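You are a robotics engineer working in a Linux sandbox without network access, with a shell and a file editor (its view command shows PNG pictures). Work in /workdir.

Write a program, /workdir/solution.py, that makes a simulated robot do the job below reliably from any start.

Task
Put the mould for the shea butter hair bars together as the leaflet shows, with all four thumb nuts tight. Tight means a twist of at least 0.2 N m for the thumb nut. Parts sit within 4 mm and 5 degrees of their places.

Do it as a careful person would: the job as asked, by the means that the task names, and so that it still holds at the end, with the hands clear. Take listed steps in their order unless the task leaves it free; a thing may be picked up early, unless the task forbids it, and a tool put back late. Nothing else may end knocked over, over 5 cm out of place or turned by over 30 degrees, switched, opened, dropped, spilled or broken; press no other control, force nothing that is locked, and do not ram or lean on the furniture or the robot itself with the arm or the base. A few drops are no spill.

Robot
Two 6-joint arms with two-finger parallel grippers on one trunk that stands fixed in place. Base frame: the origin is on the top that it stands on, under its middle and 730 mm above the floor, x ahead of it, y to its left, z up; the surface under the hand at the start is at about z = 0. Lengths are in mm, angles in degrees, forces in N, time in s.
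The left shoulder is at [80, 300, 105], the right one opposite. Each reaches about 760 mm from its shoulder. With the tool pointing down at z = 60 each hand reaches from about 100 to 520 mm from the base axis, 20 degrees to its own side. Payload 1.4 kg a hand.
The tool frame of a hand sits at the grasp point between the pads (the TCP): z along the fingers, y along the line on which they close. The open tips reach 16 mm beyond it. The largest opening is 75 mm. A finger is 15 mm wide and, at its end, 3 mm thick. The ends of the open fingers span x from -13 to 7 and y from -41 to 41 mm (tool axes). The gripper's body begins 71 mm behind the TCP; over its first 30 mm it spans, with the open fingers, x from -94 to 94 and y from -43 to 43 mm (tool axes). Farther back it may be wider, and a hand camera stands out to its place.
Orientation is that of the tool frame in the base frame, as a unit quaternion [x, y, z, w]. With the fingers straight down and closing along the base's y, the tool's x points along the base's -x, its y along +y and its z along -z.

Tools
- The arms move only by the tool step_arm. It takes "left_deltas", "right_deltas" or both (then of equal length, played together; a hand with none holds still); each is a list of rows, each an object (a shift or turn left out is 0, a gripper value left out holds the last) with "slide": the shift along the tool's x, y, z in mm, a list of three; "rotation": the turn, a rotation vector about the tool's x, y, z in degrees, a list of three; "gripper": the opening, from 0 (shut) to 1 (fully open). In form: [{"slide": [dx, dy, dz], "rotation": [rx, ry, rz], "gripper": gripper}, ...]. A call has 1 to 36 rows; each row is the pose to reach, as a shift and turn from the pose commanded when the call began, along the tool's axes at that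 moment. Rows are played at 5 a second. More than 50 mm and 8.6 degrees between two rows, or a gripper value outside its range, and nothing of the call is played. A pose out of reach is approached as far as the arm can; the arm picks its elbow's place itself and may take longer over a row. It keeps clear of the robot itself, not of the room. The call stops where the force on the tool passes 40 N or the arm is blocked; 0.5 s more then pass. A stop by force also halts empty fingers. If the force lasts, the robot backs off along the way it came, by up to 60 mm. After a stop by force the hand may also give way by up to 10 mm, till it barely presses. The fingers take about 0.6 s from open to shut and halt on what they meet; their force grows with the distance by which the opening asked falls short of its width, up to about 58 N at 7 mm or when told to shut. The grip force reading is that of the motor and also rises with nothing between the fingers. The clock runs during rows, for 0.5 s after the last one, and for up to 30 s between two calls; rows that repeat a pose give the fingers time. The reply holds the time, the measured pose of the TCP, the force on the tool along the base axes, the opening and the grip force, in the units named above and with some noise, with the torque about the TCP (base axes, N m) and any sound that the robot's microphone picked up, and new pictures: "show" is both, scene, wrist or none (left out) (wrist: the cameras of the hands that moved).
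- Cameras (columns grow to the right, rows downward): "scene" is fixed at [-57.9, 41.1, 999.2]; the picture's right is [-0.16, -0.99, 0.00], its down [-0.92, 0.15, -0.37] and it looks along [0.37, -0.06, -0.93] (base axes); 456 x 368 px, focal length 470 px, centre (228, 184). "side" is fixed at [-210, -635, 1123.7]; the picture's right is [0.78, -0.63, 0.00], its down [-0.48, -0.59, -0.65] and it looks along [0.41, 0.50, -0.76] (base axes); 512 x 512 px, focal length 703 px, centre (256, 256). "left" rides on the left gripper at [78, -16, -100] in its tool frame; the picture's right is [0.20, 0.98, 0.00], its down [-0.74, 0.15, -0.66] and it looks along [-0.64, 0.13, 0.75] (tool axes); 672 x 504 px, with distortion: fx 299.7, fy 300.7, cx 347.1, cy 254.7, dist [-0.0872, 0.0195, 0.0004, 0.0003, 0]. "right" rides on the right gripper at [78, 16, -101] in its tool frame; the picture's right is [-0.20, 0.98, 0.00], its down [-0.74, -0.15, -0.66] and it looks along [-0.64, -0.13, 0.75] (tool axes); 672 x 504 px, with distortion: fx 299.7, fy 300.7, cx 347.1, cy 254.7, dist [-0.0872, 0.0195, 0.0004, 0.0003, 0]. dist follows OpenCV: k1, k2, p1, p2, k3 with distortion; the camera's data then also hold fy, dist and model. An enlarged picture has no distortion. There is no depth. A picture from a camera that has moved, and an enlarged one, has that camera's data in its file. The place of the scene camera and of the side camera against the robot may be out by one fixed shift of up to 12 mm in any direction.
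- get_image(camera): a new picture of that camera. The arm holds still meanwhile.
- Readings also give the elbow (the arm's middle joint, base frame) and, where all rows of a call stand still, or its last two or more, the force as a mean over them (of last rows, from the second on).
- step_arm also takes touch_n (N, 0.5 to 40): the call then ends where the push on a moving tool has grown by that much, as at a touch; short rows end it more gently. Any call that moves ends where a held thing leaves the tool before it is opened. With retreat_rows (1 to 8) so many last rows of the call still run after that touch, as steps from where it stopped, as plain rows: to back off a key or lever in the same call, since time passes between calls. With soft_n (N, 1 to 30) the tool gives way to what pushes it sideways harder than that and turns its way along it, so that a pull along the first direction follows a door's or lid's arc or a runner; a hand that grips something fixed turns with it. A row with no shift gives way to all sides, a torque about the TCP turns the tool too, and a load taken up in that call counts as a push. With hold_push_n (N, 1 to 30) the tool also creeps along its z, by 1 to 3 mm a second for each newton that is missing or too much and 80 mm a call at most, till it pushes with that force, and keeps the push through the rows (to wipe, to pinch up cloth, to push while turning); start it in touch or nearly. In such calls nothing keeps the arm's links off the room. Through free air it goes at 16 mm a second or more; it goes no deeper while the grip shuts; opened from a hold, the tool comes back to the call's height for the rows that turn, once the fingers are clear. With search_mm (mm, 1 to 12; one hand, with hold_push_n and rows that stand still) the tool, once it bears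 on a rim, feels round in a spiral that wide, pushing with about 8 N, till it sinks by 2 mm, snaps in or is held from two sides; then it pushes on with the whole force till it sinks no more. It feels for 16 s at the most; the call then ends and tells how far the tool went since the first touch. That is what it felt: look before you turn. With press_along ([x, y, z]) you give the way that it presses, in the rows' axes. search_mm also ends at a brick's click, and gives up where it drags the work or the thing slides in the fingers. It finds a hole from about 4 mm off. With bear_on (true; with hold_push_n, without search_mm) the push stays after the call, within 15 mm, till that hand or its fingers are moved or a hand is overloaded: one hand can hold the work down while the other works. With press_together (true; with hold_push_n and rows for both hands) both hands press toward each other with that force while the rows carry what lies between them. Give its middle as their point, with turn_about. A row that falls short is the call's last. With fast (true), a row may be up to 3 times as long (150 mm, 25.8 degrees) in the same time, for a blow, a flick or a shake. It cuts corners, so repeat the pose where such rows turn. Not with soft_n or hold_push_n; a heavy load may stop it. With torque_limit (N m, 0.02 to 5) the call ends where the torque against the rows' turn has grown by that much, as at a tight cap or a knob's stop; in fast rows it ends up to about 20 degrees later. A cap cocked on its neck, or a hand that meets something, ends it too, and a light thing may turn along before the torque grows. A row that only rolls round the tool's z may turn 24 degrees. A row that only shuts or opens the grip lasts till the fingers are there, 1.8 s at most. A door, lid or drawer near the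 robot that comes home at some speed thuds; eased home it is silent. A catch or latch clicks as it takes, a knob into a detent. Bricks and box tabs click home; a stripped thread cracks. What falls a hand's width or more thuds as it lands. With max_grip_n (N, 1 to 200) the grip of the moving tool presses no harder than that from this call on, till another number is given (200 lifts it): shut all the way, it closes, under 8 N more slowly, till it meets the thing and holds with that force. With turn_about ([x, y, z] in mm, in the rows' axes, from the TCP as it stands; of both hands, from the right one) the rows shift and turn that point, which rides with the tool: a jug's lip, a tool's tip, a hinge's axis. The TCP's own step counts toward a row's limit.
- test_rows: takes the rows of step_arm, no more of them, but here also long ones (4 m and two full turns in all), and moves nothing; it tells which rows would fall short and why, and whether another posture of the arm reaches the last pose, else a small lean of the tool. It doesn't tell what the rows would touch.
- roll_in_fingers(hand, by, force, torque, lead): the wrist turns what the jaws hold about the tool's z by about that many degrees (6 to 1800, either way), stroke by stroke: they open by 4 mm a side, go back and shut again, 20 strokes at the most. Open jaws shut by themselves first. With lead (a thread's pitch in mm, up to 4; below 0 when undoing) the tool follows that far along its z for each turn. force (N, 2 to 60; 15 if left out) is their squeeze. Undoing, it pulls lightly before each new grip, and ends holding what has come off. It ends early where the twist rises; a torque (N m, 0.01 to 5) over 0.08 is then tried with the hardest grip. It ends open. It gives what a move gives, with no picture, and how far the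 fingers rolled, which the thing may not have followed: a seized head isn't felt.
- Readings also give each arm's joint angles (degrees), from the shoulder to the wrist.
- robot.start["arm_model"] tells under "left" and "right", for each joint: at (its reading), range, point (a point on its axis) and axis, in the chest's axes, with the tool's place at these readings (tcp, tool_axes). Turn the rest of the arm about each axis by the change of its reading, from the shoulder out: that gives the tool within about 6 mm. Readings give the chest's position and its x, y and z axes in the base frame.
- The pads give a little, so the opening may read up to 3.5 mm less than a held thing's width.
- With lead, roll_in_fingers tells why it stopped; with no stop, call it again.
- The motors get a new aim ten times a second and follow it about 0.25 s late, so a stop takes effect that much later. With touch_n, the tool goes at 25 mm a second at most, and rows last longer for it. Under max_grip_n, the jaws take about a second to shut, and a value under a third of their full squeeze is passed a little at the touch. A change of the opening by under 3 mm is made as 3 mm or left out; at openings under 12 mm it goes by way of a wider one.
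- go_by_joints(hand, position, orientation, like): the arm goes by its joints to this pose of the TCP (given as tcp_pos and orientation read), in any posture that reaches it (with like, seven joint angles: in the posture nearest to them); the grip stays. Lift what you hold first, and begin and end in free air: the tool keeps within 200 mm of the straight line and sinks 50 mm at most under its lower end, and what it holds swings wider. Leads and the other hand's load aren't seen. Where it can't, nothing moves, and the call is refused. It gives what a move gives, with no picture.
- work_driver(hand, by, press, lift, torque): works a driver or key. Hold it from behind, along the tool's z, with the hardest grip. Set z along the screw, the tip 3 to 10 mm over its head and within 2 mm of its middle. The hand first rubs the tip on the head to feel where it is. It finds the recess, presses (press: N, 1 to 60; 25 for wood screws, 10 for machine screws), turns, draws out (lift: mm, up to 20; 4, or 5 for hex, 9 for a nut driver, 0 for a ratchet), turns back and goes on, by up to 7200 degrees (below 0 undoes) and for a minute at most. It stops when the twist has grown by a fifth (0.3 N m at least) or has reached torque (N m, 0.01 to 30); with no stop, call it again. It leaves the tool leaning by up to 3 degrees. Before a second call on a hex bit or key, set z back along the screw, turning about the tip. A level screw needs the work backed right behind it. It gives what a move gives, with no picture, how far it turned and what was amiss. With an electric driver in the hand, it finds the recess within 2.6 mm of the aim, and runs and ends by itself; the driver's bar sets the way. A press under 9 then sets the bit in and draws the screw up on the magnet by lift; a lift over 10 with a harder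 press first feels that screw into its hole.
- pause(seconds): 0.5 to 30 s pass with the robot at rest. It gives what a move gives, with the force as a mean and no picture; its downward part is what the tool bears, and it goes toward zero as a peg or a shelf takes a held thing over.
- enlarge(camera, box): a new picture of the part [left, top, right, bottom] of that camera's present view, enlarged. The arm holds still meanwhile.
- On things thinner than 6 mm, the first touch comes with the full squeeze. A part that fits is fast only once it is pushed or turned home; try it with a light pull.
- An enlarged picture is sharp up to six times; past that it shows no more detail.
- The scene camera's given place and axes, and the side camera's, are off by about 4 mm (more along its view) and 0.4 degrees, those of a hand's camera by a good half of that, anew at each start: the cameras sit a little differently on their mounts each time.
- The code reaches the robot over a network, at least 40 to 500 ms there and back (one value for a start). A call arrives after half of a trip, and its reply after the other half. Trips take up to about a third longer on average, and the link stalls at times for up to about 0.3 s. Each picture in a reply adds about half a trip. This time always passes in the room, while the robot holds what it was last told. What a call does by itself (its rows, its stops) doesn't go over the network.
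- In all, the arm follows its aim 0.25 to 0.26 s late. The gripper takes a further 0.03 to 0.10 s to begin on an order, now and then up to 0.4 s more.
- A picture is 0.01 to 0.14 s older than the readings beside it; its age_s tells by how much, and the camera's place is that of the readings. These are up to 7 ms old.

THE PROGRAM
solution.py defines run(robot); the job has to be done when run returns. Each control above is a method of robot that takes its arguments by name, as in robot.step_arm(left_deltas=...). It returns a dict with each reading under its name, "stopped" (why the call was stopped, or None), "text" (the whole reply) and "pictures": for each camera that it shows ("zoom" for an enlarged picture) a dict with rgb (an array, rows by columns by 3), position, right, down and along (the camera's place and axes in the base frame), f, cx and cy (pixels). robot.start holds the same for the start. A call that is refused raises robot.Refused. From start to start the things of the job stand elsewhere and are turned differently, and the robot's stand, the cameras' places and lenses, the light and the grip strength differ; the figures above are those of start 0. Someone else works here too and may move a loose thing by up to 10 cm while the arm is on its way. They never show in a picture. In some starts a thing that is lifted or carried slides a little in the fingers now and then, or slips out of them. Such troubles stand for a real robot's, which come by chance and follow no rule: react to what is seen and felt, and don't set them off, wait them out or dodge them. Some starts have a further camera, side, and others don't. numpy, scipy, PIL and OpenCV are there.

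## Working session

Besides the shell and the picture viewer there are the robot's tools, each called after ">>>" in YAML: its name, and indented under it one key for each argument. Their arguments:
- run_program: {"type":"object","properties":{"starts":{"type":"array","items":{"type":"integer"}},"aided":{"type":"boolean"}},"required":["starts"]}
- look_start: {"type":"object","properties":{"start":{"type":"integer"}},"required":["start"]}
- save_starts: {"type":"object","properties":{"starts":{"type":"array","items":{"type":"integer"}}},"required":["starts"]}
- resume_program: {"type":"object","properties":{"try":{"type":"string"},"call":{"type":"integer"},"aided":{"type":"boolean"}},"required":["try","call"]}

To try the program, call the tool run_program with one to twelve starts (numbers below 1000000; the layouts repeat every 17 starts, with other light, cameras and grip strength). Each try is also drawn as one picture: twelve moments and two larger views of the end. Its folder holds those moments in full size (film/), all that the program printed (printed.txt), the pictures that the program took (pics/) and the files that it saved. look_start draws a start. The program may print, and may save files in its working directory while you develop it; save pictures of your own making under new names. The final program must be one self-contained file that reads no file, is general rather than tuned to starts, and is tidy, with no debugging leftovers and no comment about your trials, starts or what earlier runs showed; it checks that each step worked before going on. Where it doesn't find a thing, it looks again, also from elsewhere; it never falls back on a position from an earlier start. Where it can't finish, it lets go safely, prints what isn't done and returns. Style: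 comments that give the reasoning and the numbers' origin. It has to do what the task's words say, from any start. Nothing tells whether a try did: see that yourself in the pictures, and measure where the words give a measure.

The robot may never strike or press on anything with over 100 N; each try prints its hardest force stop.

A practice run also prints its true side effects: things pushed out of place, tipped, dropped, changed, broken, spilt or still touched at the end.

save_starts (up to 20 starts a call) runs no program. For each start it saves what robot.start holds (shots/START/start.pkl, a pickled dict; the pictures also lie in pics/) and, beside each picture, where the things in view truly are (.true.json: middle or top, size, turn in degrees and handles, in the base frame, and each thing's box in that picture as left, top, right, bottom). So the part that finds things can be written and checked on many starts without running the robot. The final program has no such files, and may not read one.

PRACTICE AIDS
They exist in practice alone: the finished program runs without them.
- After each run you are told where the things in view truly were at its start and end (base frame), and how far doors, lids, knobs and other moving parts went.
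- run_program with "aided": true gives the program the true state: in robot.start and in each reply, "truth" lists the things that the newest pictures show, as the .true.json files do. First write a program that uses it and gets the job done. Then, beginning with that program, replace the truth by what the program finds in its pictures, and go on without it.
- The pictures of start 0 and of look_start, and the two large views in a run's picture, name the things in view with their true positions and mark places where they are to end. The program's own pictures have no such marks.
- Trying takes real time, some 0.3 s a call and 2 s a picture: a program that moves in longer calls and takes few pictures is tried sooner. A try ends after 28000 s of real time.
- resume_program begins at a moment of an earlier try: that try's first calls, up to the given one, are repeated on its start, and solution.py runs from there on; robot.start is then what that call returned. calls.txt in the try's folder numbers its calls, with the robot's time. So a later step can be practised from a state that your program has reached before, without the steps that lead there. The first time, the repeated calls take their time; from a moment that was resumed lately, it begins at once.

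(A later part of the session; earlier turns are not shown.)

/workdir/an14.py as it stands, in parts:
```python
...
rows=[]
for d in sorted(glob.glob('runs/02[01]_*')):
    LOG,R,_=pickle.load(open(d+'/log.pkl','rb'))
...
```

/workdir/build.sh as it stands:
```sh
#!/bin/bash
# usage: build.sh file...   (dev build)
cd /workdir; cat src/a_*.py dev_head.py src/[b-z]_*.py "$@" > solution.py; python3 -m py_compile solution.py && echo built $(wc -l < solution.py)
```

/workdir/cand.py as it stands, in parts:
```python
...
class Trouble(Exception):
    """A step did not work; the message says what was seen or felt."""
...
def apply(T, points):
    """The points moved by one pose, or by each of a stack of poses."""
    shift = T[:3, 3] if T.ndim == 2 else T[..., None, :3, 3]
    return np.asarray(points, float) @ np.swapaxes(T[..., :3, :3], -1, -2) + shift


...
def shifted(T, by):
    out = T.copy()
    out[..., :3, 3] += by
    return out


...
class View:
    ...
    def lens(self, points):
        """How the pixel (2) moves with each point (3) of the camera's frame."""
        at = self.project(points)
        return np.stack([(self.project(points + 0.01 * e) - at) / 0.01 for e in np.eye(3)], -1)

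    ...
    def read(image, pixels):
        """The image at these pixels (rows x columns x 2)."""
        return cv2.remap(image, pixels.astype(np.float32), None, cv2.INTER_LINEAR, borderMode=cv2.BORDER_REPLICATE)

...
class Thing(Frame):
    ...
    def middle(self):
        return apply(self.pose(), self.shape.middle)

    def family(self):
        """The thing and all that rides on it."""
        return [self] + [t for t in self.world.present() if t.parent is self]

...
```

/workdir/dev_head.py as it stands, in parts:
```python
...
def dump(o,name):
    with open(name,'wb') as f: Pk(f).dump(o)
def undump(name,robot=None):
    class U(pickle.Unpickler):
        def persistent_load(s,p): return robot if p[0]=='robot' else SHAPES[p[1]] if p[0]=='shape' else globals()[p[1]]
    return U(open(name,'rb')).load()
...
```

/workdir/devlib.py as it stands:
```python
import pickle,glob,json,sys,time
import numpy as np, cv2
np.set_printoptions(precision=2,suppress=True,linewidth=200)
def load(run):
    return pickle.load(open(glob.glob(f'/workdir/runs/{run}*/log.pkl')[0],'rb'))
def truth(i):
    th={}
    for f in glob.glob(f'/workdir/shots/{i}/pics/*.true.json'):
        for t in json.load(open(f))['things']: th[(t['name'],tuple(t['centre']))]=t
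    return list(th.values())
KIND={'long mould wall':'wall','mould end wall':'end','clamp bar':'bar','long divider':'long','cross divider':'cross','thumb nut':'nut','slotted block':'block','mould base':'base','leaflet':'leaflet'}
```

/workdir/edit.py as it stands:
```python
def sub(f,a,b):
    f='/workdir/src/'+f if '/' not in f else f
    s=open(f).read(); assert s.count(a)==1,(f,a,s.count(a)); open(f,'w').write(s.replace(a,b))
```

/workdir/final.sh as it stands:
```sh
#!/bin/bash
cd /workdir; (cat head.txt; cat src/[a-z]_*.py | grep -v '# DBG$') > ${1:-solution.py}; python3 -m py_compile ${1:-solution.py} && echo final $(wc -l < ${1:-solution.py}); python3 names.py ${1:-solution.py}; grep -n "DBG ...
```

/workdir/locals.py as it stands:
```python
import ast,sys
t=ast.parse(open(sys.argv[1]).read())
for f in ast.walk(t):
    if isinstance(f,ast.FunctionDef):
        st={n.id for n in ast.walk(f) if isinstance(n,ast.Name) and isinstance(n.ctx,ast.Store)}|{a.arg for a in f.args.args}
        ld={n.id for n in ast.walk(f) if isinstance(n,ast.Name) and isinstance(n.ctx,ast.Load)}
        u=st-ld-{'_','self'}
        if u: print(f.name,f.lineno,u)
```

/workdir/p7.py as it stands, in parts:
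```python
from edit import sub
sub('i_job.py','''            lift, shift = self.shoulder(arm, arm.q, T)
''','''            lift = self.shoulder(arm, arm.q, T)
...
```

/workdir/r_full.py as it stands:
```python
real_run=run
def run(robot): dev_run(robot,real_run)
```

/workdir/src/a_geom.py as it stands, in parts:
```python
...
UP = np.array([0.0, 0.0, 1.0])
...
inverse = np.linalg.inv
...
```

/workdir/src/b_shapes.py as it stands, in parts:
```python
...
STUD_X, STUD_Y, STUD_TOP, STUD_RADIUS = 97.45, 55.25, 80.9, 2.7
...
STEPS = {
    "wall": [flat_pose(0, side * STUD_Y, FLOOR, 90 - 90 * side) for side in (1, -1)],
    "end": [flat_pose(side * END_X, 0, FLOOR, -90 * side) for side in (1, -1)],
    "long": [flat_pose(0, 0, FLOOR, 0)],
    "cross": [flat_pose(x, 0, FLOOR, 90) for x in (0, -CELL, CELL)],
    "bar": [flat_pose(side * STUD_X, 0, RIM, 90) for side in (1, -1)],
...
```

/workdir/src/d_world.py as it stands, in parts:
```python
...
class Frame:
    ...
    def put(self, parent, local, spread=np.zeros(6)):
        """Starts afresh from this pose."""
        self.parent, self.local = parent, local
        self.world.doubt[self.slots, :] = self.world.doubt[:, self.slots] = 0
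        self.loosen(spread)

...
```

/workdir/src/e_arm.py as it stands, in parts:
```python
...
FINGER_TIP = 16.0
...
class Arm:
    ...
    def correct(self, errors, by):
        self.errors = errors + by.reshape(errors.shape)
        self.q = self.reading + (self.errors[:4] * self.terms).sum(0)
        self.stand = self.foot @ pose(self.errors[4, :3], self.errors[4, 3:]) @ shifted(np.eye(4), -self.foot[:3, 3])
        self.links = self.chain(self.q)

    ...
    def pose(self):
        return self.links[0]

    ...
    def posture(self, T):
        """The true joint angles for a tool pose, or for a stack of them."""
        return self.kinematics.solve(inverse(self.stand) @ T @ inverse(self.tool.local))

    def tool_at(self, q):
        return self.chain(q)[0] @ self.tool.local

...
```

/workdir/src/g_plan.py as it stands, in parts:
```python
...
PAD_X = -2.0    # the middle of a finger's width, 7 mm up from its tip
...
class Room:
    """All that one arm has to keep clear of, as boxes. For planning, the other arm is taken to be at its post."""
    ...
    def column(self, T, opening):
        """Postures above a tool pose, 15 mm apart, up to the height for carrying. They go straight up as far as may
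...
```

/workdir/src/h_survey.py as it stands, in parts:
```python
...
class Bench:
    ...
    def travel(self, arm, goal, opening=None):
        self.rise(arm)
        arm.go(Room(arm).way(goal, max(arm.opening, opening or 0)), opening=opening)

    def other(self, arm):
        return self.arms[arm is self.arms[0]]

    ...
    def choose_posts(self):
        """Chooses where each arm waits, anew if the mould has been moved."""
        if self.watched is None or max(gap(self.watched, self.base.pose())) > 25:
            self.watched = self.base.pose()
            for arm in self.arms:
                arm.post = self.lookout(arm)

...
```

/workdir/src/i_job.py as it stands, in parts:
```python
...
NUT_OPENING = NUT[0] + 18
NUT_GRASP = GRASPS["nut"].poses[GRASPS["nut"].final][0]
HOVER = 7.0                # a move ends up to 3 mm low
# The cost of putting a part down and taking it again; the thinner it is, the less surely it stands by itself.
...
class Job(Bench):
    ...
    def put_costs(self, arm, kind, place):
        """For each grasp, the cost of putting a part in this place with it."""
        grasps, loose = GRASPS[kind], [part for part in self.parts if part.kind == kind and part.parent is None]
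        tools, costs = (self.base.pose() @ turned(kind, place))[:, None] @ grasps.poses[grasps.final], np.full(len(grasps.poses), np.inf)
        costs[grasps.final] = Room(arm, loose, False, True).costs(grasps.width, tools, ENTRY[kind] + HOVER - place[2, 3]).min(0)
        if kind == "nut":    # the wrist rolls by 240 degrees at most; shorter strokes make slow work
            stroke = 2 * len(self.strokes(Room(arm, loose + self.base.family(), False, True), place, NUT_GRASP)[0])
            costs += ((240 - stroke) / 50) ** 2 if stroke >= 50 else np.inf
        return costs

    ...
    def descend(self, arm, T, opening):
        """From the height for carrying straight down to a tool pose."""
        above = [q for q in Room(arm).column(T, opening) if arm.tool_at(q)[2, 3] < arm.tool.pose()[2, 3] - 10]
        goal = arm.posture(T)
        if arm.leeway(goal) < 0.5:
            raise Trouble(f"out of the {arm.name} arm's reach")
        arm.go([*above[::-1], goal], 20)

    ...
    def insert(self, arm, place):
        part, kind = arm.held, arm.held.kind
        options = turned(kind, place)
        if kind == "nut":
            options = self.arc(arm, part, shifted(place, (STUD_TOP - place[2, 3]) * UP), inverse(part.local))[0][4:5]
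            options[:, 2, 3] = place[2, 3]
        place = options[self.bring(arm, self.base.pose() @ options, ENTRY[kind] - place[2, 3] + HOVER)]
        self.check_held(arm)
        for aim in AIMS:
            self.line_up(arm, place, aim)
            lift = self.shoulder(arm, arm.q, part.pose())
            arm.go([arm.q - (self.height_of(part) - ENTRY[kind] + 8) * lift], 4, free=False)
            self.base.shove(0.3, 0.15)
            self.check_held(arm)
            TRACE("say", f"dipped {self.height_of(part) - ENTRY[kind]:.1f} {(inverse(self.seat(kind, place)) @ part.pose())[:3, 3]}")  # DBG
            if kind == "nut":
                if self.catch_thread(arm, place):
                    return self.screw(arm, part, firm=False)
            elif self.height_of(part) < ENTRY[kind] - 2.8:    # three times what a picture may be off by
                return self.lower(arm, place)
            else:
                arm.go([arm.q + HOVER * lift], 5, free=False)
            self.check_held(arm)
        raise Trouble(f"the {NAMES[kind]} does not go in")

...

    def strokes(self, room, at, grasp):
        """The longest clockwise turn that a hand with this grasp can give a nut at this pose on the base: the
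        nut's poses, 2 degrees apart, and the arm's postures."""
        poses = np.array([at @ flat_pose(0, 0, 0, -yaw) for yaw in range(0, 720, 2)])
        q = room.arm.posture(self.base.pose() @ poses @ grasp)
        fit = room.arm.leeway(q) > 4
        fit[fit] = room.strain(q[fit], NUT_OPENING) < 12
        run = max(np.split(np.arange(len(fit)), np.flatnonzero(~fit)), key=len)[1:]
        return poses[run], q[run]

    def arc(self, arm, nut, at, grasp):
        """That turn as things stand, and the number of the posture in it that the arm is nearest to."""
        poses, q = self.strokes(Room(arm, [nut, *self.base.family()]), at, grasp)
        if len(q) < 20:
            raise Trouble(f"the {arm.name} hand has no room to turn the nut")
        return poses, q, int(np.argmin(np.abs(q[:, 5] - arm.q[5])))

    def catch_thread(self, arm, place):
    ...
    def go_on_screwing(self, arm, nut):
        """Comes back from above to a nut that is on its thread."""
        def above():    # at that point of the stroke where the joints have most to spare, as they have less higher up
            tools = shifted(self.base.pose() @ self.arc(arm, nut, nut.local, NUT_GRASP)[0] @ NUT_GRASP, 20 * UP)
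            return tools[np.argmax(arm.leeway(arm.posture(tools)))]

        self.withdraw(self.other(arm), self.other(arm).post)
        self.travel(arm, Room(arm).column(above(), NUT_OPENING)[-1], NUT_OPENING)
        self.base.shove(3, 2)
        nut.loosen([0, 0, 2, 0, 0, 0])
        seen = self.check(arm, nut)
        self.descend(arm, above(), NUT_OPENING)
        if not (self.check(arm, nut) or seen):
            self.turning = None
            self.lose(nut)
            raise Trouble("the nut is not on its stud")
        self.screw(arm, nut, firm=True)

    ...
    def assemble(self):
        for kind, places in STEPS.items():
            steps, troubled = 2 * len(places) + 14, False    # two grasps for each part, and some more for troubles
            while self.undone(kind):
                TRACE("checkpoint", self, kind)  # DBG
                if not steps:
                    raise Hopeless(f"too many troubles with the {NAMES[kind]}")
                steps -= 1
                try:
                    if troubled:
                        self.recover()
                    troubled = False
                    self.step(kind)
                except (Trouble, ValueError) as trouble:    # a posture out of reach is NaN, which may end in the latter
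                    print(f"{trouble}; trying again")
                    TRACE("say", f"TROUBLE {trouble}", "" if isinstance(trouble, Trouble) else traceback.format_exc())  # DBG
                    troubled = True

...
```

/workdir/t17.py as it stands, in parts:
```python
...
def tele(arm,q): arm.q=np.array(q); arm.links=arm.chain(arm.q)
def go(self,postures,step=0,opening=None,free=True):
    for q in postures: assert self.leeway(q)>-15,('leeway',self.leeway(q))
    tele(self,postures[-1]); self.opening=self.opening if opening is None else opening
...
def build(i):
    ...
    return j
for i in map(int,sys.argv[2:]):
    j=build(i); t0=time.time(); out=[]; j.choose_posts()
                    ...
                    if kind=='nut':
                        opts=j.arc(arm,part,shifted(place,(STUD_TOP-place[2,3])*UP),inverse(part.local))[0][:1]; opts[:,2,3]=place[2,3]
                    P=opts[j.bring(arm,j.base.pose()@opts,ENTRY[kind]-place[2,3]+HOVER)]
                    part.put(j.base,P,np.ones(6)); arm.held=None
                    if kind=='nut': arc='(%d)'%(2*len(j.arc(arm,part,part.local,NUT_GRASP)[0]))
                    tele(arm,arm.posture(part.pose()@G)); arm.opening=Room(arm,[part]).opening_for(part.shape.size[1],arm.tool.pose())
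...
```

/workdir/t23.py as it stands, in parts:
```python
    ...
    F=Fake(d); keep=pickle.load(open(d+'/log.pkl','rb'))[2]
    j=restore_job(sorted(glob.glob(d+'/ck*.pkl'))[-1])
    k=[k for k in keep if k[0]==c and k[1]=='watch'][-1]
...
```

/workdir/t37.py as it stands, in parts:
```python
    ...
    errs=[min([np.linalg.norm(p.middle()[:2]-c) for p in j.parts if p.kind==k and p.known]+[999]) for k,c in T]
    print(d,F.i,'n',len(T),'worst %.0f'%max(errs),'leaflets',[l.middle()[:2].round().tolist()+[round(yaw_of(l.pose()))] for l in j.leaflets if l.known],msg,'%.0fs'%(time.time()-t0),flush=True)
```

```bash
cd /workdir; ./build.sh r_full.py; cat > t41.py <<'E'
import sys
sys.argv=['x','0']
exec(open('t17.py').read().split("for i in map(int,sys.argv[2:])")[0])
import inspect
new='at_nut' in inspect.signature(Job.arc).parameters if False else 'anew' in Job.arc.__code__.co_varnames
for i in (8,3,14,15):
    j=build(i); j.choose_posts(); flips=0; tot=0; worst=0; troubles=0; lens=[]
    for kind in STEPS:
        for p,P in zip([p for p in j.parts if p.kind==kind],STEPS[kind]): p.put(j.base,P,np.ones(6))
    nuts=[p for p in j.parts if p.kind=='nut']
    for trial in range(40):
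      for a in j.arms:
        a.errors=a.errors*0; a.errors[0]=rng.normal(size=6)*(0.5,1,1,2,2,2); a.tool.local=pose(rng.normal(size=3),rng.normal(size=3)*(1,1,1))
      for nut in nuts:
        place=nut.local; nut.parent=None
        a=min(j.arms,key=lambda arm:j.put_costs(arm,'nut',place).min()); nut.parent=j.base
        if np.linalg.norm(nut.middle()[:2]-a.kinematics.base)<370: continue
        tele(j.other(a),j.other(a).post); G=NUT_GRASP@pose(rng.normal(size=3)*(1,0.2,0.7),rng.normal(size=3)*(0.3,1,0))
        try:
            poses,q,_=j.arc(a,nut,shifted(place,(STUD_TOP-place[2,3])*UP),G,**({'anew':True} if new else {})); tele(a,q[4])
            a.errors[0]+=rng.normal(size=6)*0.15
            _,q,here=j.arc(a,nut,shifted(place,(STUD_TOP-7-place[2,3])*UP),G)
            off=abs(q[here,5]-a.q[5]); tot+=1; flips+=off>20; worst=max(worst,off); lens.append(2*(len(q)-here))
        except Trouble as e: troubles+=1
    print(i,'n',tot,'flips',flips,'worst %.0f'%worst,'troubles',troubles,'ahead',sorted(lens)[:6])
E
OMP_NUM_THREADS=1 timeout 280 python3 t41.py
```

```text
built 2683
8 n 38 flips 0 worst 0 troubles 2 ahead [52, 54, 56, 56, 56, 58]
3 n 40 flips 0 worst 0 troubles 0 ahead [40, 46, 46, 48, 56, 64]
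14 n 40 flips 1 worst 89 troubles 0 ahead [2, 52, 54, 56, 58, 60]
15 n 0 flips 0 worst 0 troubles 0 ahead []
```

```bash
cd /workdir; python3 - <<'E'
from edit import sub
sub('i_job.py','''        """The longest clockwise turn that a hand with this grasp can give a nut at this pose on the base: the
        nut's poses, 2 degrees apart, and the arm's postures."""''','''        """The clockwise turns of 40 degrees or more that a hand with this grasp can give a nut at this pose on the
        base, the longest first. Of each: the nut's poses, 2 degrees apart, and the arm's postures."""''')
sub('i_job.py','''        run = max(np.split(np.arange(len(fit)), np.flatnonzero(~fit)), key=len)[1:]
        return poses[run], q[run]
''','''        runs = sorted(np.split(np.arange(len(fit)), np.flatnonzero(~fit)), key=len, reverse=True)
        return [(poses[run[1:]], q[run[1:]]) for run in runs if len(run) > 20]
''')
sub('i_job.py','''    def arc(self, arm, nut, at, grasp):
        """That turn as things stand, and the number of the posture in it that the arm is nearest to."""
        poses, q = self.strokes(Room(arm, [nut, *self.base.family()]), at, grasp)
        if len(q) < 20:
            raise Trouble(f"the {arm.name} hand has no room to turn the nut")
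        return poses, q, int(np.argmin(np.abs(q[:, 5] - arm.q[5])))
''','''    def arc(self, arm, nut, at, grasp, anew=False):
        """One of those turns as things stand, and the number of the posture in it that the arm is nearest to. Far
        out, the wrist's range parts the turn in two; a hand that is at the nut has to keep to the one that it is in."""
        for within in (360,) if anew else (2, 30):
            for poses, q in self.strokes(Room(arm, [nut, *self.base.family()]), at, grasp):
                rolls = np.abs(q[:, 5] - arm.q[5])
                if rolls.min() < within:
                    return poses, q, int(np.argmin(rolls))
        raise Trouble(f"the {arm.name} hand has no room to turn the nut")
''')
sub('i_job.py','''            stroke = 2 * len(self.strokes(Room(arm, loose + self.base.family(), False, True), place, NUT_GRASP)[0])
''','''            strokes = self.strokes(Room(arm, loose + self.base.family(), False, True), place, NUT_GRASP)
            stroke = max([0] + [2 * len(q) for _, q in strokes])
''')
sub('i_job.py','inverse(part.local))[0][4:5]','inverse(part.local), anew=True)[0][4:5]')
sub('i_job.py','''            tools = shifted(self.base.pose() @ self.arc(arm, nut, nut.local, NUT_GRASP)[0] @ NUT_GRASP, 20 * UP)
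''','''            tools = shifted(self.base.pose() @ self.arc(arm, nut, nut.local, NUT_GRASP, anew=True)[0] @ NUT_GRASP, 20 * UP)
''')
E
./build.sh r_full.py; OMP_NUM_THREADS=1 timeout 280 python3 t41.py; grep -n "self.arc(\|self.strokes(" src/*.py | cut -c1-190
```

```text
built 2687
8 n 38 flips 0 worst 0 troubles 2 ahead [52, 54, 56, 56, 56, 58]
3 n 40 flips 0 worst 0 troubles 0 ahead [40, 46, 46, 48, 56, 64]
14 n 40 flips 0 worst 0 troubles 0 ahead [52, 54, 56, 58, 60, 60]
15 n 0 flips 0 worst 0 troubles 0 ahead []
src/i_job.py:49:            strokes = self.strokes(Room(arm, loose + self.base.family(), False, True), place, NUT_GRASP)
src/i_job.py:261:            options = self.arc(arm, part, shifted(place, (STUD_TOP - place[2, 3]) * UP), inverse(part.local), anew=True)[0][4:5]
src/i_job.py:324:            for poses, q in self.strokes(Room(arm, [nut, *self.base.family()]), at, grasp):
src/i_job.py:333:        _, q, here = self.arc(arm, nut, shifted(place, (STUD_TOP - 7 - place[2, 3]) * UP), inverse(nut.local))
src/i_job.py:362:        _, q, here = self.arc(arm, nut, nut.local, NUT_GRASP)
src/i_job.py:376:        _, q, here = self.arc(arm, nut, shifted(nut.local, -0.5 * UP), NUT_GRASP)
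src/i_job.py:394:        _, q, here = self.arc(arm, nut, nut.local, NUT_GRASP)
src/i_job.py:432:            tools = shifted(self.base.pose() @ self.arc(arm, nut, nut.local, NUT_GRASP, anew=True)[0] @ NUT_GRASP, 20 * UP)
```

```bash
cd /workdir; cat > t42.py <<'E'
import sys,glob,os
sys.argv=['x','0']
exec(open('t17.py').read().split("for i in map(int,sys.argv[2:])")[0])
if not os.path.exists('errs.pkl'):
    E=[]
    for d in sorted(glob.glob('runs/02[01]_*')):
        try: J=undump(sorted(glob.glob(d+'/ck*.pkl'))[-1]); E.append([(a.errors.copy(),a.tool.local.copy()) for a in J.arms])
        except Exception as e: print(d,e)
    pickle.dump(E,open('errs.pkl','wb'))
E=pickle.load(open('errs.pkl','rb')); print(len(E),np.std([e[0][0] for x in E for e in x],0),np.mean([e[0][0] for x in E for e in x],0))
for i in (8,3,14):
    j=build(i); j.choose_posts(); print(i,[a.kinematics.base for a in j.arms])
    for kind in STEPS:
        for p,P in zip([p for p in j.parts if p.kind==kind],STEPS[kind]): p.put(j.base,P,np.ones(6))
    nuts=[p for p in j.parts if p.kind=='nut']
    nut=max(nuts,key=lambda n:min(np.linalg.norm(n.middle()[:2]-a.kinematics.base) for a in j.arms)); place=nut.local; out=[]
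    print(nut.middle(),[np.linalg.norm(nut.middle()[:2]-a.kinematics.base) for a in j.arms])
    for e in E+[x[::-1] for x in E]:
        for a,(err,tl) in zip(j.arms,e): a.correct(err,0*err.ravel()); a.tool.local=tl
        nut.parent=None; c=[j.put_costs(a,'nut',place).min() for a in j.arms]; nut.parent=j.base
        a=j.arms[int(np.argmin(c))]; tele(j.other(a),j.other(a).post)
        try: n=2*len(j.arc(a,nut,shifted(place,(STUD_TOP-place[2,3])*UP),NUT_GRASP,anew=True)[1])
        except Trouble: n=0
        out.append('%.0f/%.0f:%d'%(*c,n))
    print(' '.join(out))
E
OMP_NUM_THREADS=1 timeout 280 python3 t42.py 2>&1 | cut -c1-700
```

```text
22 [0.5 0.3 0.2 1.9 1.1 1.7] [-0.1  0.4  0.1  0.2 -0.1 -0.7]
8 [array([ 59.9, 300. ]), array([  59.9, -300. ])]
[364.8 -29.3  80.7] [np.float64(448.7225587149151), np.float64(407.7176215256653)]
inf/4:84 19/4:240 inf/4:238 inf/11:76 inf/11:78 inf/3:238 inf/12:72 inf/12:76 inf/10:80 inf/13:70 inf/4:112 18/14:66 18/inf:46 inf/14:60 inf/15:60 inf/3:238 inf/15:56 inf/4:88 19/4:238 inf/13:70 inf/14:66 18/14:62 inf/4:96 inf/4:116 inf/3:240 inf/12:74 inf/13:68 19/4:238 inf/4:110 inf/4:82 inf/4:86 inf/3:238 inf/12:78 inf/3:240 inf/4:110 inf/17:42 inf/4:104 inf/4:238 inf/4:240 inf/4:82 inf/4:238 inf/16:52 inf/14:66 inf/3:240
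3 [array([ 59.9, 299.9]), array([  59.9, -300.1])]
[354.6 -17.5  80.7] [np.float64(433.12402554415314), np.float64(408.27878283801834)]
16/4:82 14/4:240 15/4:238 inf/12:76 inf/11:78 17/4:238 17/12:70 18/12:76 inf/10:80 15/13:70 inf/4:108 14/14:66 13/inf:72 inf/15:58 17/15:60 18/4:238 16/15:56 18/4:88 14/4:240 inf/13:68 inf/14:64 14/14:70 17/4:94 15/4:110 18/4:238 inf/12:74 17/13:68 15/4:238 inf/4:108 18/10:82 inf/4:86 inf/4:238 17/12:76 inf/4:240 inf/4:106 18/17:42 inf/4:102 16/4:238 inf/4:240 18/4:82 16/4:238 17/16:52 19/14:66 inf/4:240
14 [array([ 60. , 300.2]), array([  60. , -299.8])]
[349.3 -13.8  80.7] [np.float64(426.9948084441073), np.float64(406.83318935500256)]
14/4:84 13/4:238 14/3:240 inf/11:78 18/4:80 15/3:240 15/12:74 16/11:80 18/4:84 14/12:72 inf/3:240 11/13:80 10/inf:84 inf/14:62 15/14:60 16/3:240 14/15:64 16/4:92 13/3:240 18/13:72 18/14:66 10/14:82 15/4:96 14/3:240 17/3:240 inf/11:76 15/13:70 14/3:240 18/4:238 16/4:86 18/4:88 inf/3:240 15/11:80 inf/4:238 inf/4:114 16/17:50 inf/4:110 15/3:240 18/4:238 18/4:86 14/3:240 16/15:54 17/14:68 18/3:240
```

```bash
cd /workdir; python3 - <<'E'
from edit import sub
sub('i_job.py','''HOVER = 7.0 ''','''# Degrees that a turning hand keeps from the joints' ends: as a rule, and at a stud that it could not turn otherwise.
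EASY, UTMOST = 4.0, 2.5
HOVER = 7.0 ''')
sub('i_job.py','''            strokes = self.strokes(Room(arm, loose + self.base.family(), False, True), place, NUT_GRASP)
            stroke = max([0] + [2 * len(q) for _, q in strokes])
            costs += ((240 - stroke) / 50) ** 2 if stroke >= 50 else np.inf
''','''            room = Room(arm, loose + self.base.family(), False, True)
            easy, utmost = [max([0] + [2 * len(q) for _, q in self.strokes(room, place, NUT_GRASP, leeway)])
                            for leeway in (EASY, UTMOST)]
            costs += ((240 - easy) / 50) ** 2 + 20 * (easy < 50) if utmost >= 50 else np.inf
''')
sub('i_job.py','def strokes(self, room, at, grasp):','def strokes(self, room, at, grasp, leeway):')
sub('i_job.py','fit = room.arm.leeway(q) > 4\n','fit = room.arm.leeway(q) > leeway\n')
sub('i_job.py','''        for within in (360,) if anew else (2, 30):
            for poses, q in self.strokes(Room(arm, [nut, *self.base.family()]), at, grasp):
                rolls = np.abs(q[:, 5] - arm.q[5])
                if rolls.min() < within:
''','''        for leeway, within in ((EASY, 2), (EASY, 30), (UTMOST, 30)):
            for poses, q in self.strokes(Room(arm, [nut, *self.base.family()]), at, grasp, leeway):
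                rolls = np.abs(q[:, 5] - arm.q[5])
                if anew or rolls.min() < within:
''')
sub('i_job.py','''        def above():    # at that point of the stroke where the joints have most to spare, as they have less higher up
            tools = shifted(self.base.pose() @ self.arc(arm, nut, nut.local, NUT_GRASP, anew=True)[0] @ NUT_GRASP, 20 * UP)
            return tools[np.argmax(arm.leeway(arm.posture(tools)))]
''','''        def way_down():    # to that point of the stroke where the joints have most to spare, as they have less above it
            _, q, _ = self.arc(arm, nut, nut.local, NUT_GRASP, anew=True)
            return Room(arm).column(arm.tool_at(q[np.argmax(arm.leeway(q))]), NUT_OPENING)[::-1]
''')
sub('i_job.py','self.travel(arm, Room(arm).column(above(), NUT_OPENING)[-1], NUT_OPENING)','self.travel(arm, way_down()[0], NUT_OPENING)')
sub('i_job.py','        self.descend(arm, above(), NUT_OPENING)\n','        arm.go(way_down(), 20)\n')
E
./build.sh r_full.py; cat > t43.py <<'E'
import sys,glob,os
sys.argv=['x','0']
exec(open('t17.py').read().split("for i in map(int,sys.argv[2:])")[0])
E=pickle.load(open('errs.pkl','rb'))
res=[]
def screw(self,arm,nut,firm):
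    T=inverse(nut.pose())@arm.tool.pose(); _,q,here=self.arc(arm,nut,nut.local,NUT_GRASP)
    tips=apply(T,(PAD_X,0,FINGER_TIP))
    res.append((np.linalg.norm(tips[:2]),tips[2],math.degrees(math.acos(-T[2,2])),arm.leeway(arm.q),abs(q[here,5]-arm.q[5]),2*len(q)))
Job.screw=screw; Job.check=lambda *a:True
for i in (8,14,9,0):
    j=build(i); j.choose_posts(); res.clear(); bad=0; t0=time.time()
    for kind in STEPS:
        for p,P in zip([p for p in j.parts if p.kind==kind],STEPS[kind]): p.put(j.base,P,np.ones(6))
    nuts=[p for p in j.parts if p.kind=='nut']
    for n,e in enumerate(E):
      for a,(err,tl) in zip(j.arms,e): a.correct(err,0*err.ravel()); a.tool.local=tl
      for nut in ([max(nuts,key=lambda n:min(np.linalg.norm(n.middle()[:2]-a.kinematics.base) for a in j.arms))] if i in(8,14) else [nuts[n%4]]):
        place=nut.local
        for a in j.arms:
            nut.parent=None; c=j.put_costs(a,'nut',place).min(); nut.parent=j.base
            if np.isfinite(c):
                nut.local=shifted(place,7*UP)
                for b in j.arms: tele(b,b.post)
                try: j.go_on_screwing(a,nut)
                except Trouble as t: bad+=1; print(i,a.name,c,t)
                nut.local=place
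    print(i,len(res),'bad',bad,'min',np.min(res,0),'max',np.max(res,0),'%.0fs'%(time.time()-t0),flush=True)
E
OMP_NUM_THREADS=1 timeout 250 python3 t43.py 2>&1 | cut -c1-200 & sed -i "s/opts=j.arc(arm,part,shifted(place,(STUD_TOP-place\[2,3\])\*UP),inverse(part.local))/opts=j.arc(arm,part,shifted(place,(STUD_TOP-place[2,3])*UP),inverse(part.local),True)/; s/j.arc(arm,part,part.local,NUT_GRASP)/j.arc(arm,part,part.local,NUT_GRASP,True)/" t17.py; OMP_NUM_THREADS=1 timeout 100 python3 t17.py 0 8 3 9 2>&1 | cut -c1-300; wait
```

```text
built 2690
8 6s 195MB wL:3.7/20 wL:6.1/30 eR:0.7 eR:1.3 lR:1.6 cR:2.4/10 cR:2.4/10 cR:2.6/10 bR:4.0 bL:4.3/10 nR:3.3(242) nL:3.5(240) nL>:10.4 nR:2.7(248) nR:12.0(102)
3 4s 226MB wL:4.2/20 wL:6.3/20 eR:0.5 eR:1.0 lR:1.2 cR:2.5/10 cR:2.7/10 cR:3.8 bR:3.0 bL:3.8 nL:3.5(240) nR:4.3(242) nL>:8.6 nR:3.1(248) nR:13.2(100)
9 4s 226MB wL:0.1 wL:2.5/-10 eL:1.8/10 eL>:15.5 eL:0.5 lL:2.7/10 cL:2.8/10 cL:2.9/10 cL:3.1/10 bL:3.6 bL:4.4 nL:2.6(248) nL:3.1(242) nL:3.5(242) nL:3.8(248)
8 32 bad 0 min [ 0.  18.   0.   3.8  0.  40. ] max [  0.2  18.    0.   11.5   0.  240. ] 6s
14 44 bad 0 min [ 0.1 18.   0.   3.7  0.  40. ] max [  1.   18.    4.   13.8   0.1 240. ] 6s
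9 22 bad 0 min [  0.   18.    0.   12.9   0.  240. ] max [  0.1  18.    0.   20.    0.  250. ] 4s
0 27 bad 0 min [ 0.1 18.   0.   6.1  0.  50. ] max [  0.2  18.    0.   18.2   0.1 246. ] 5s
```

```bash
cd /workdir; ./final.sh; python3 locals.py solution.py 2>&1 | tail -3; cp solution.py old/final_027.py; cp -r src old/src_027; diff old/final_025.py solution.py | grep -c '^[<>]'; awk 'length>135' solution.py | wc -l
```

```text
final 2594
unused globals ['finger_solids', 'Grasps', 'run']
unused methods []
unread attrs []
54
2
```

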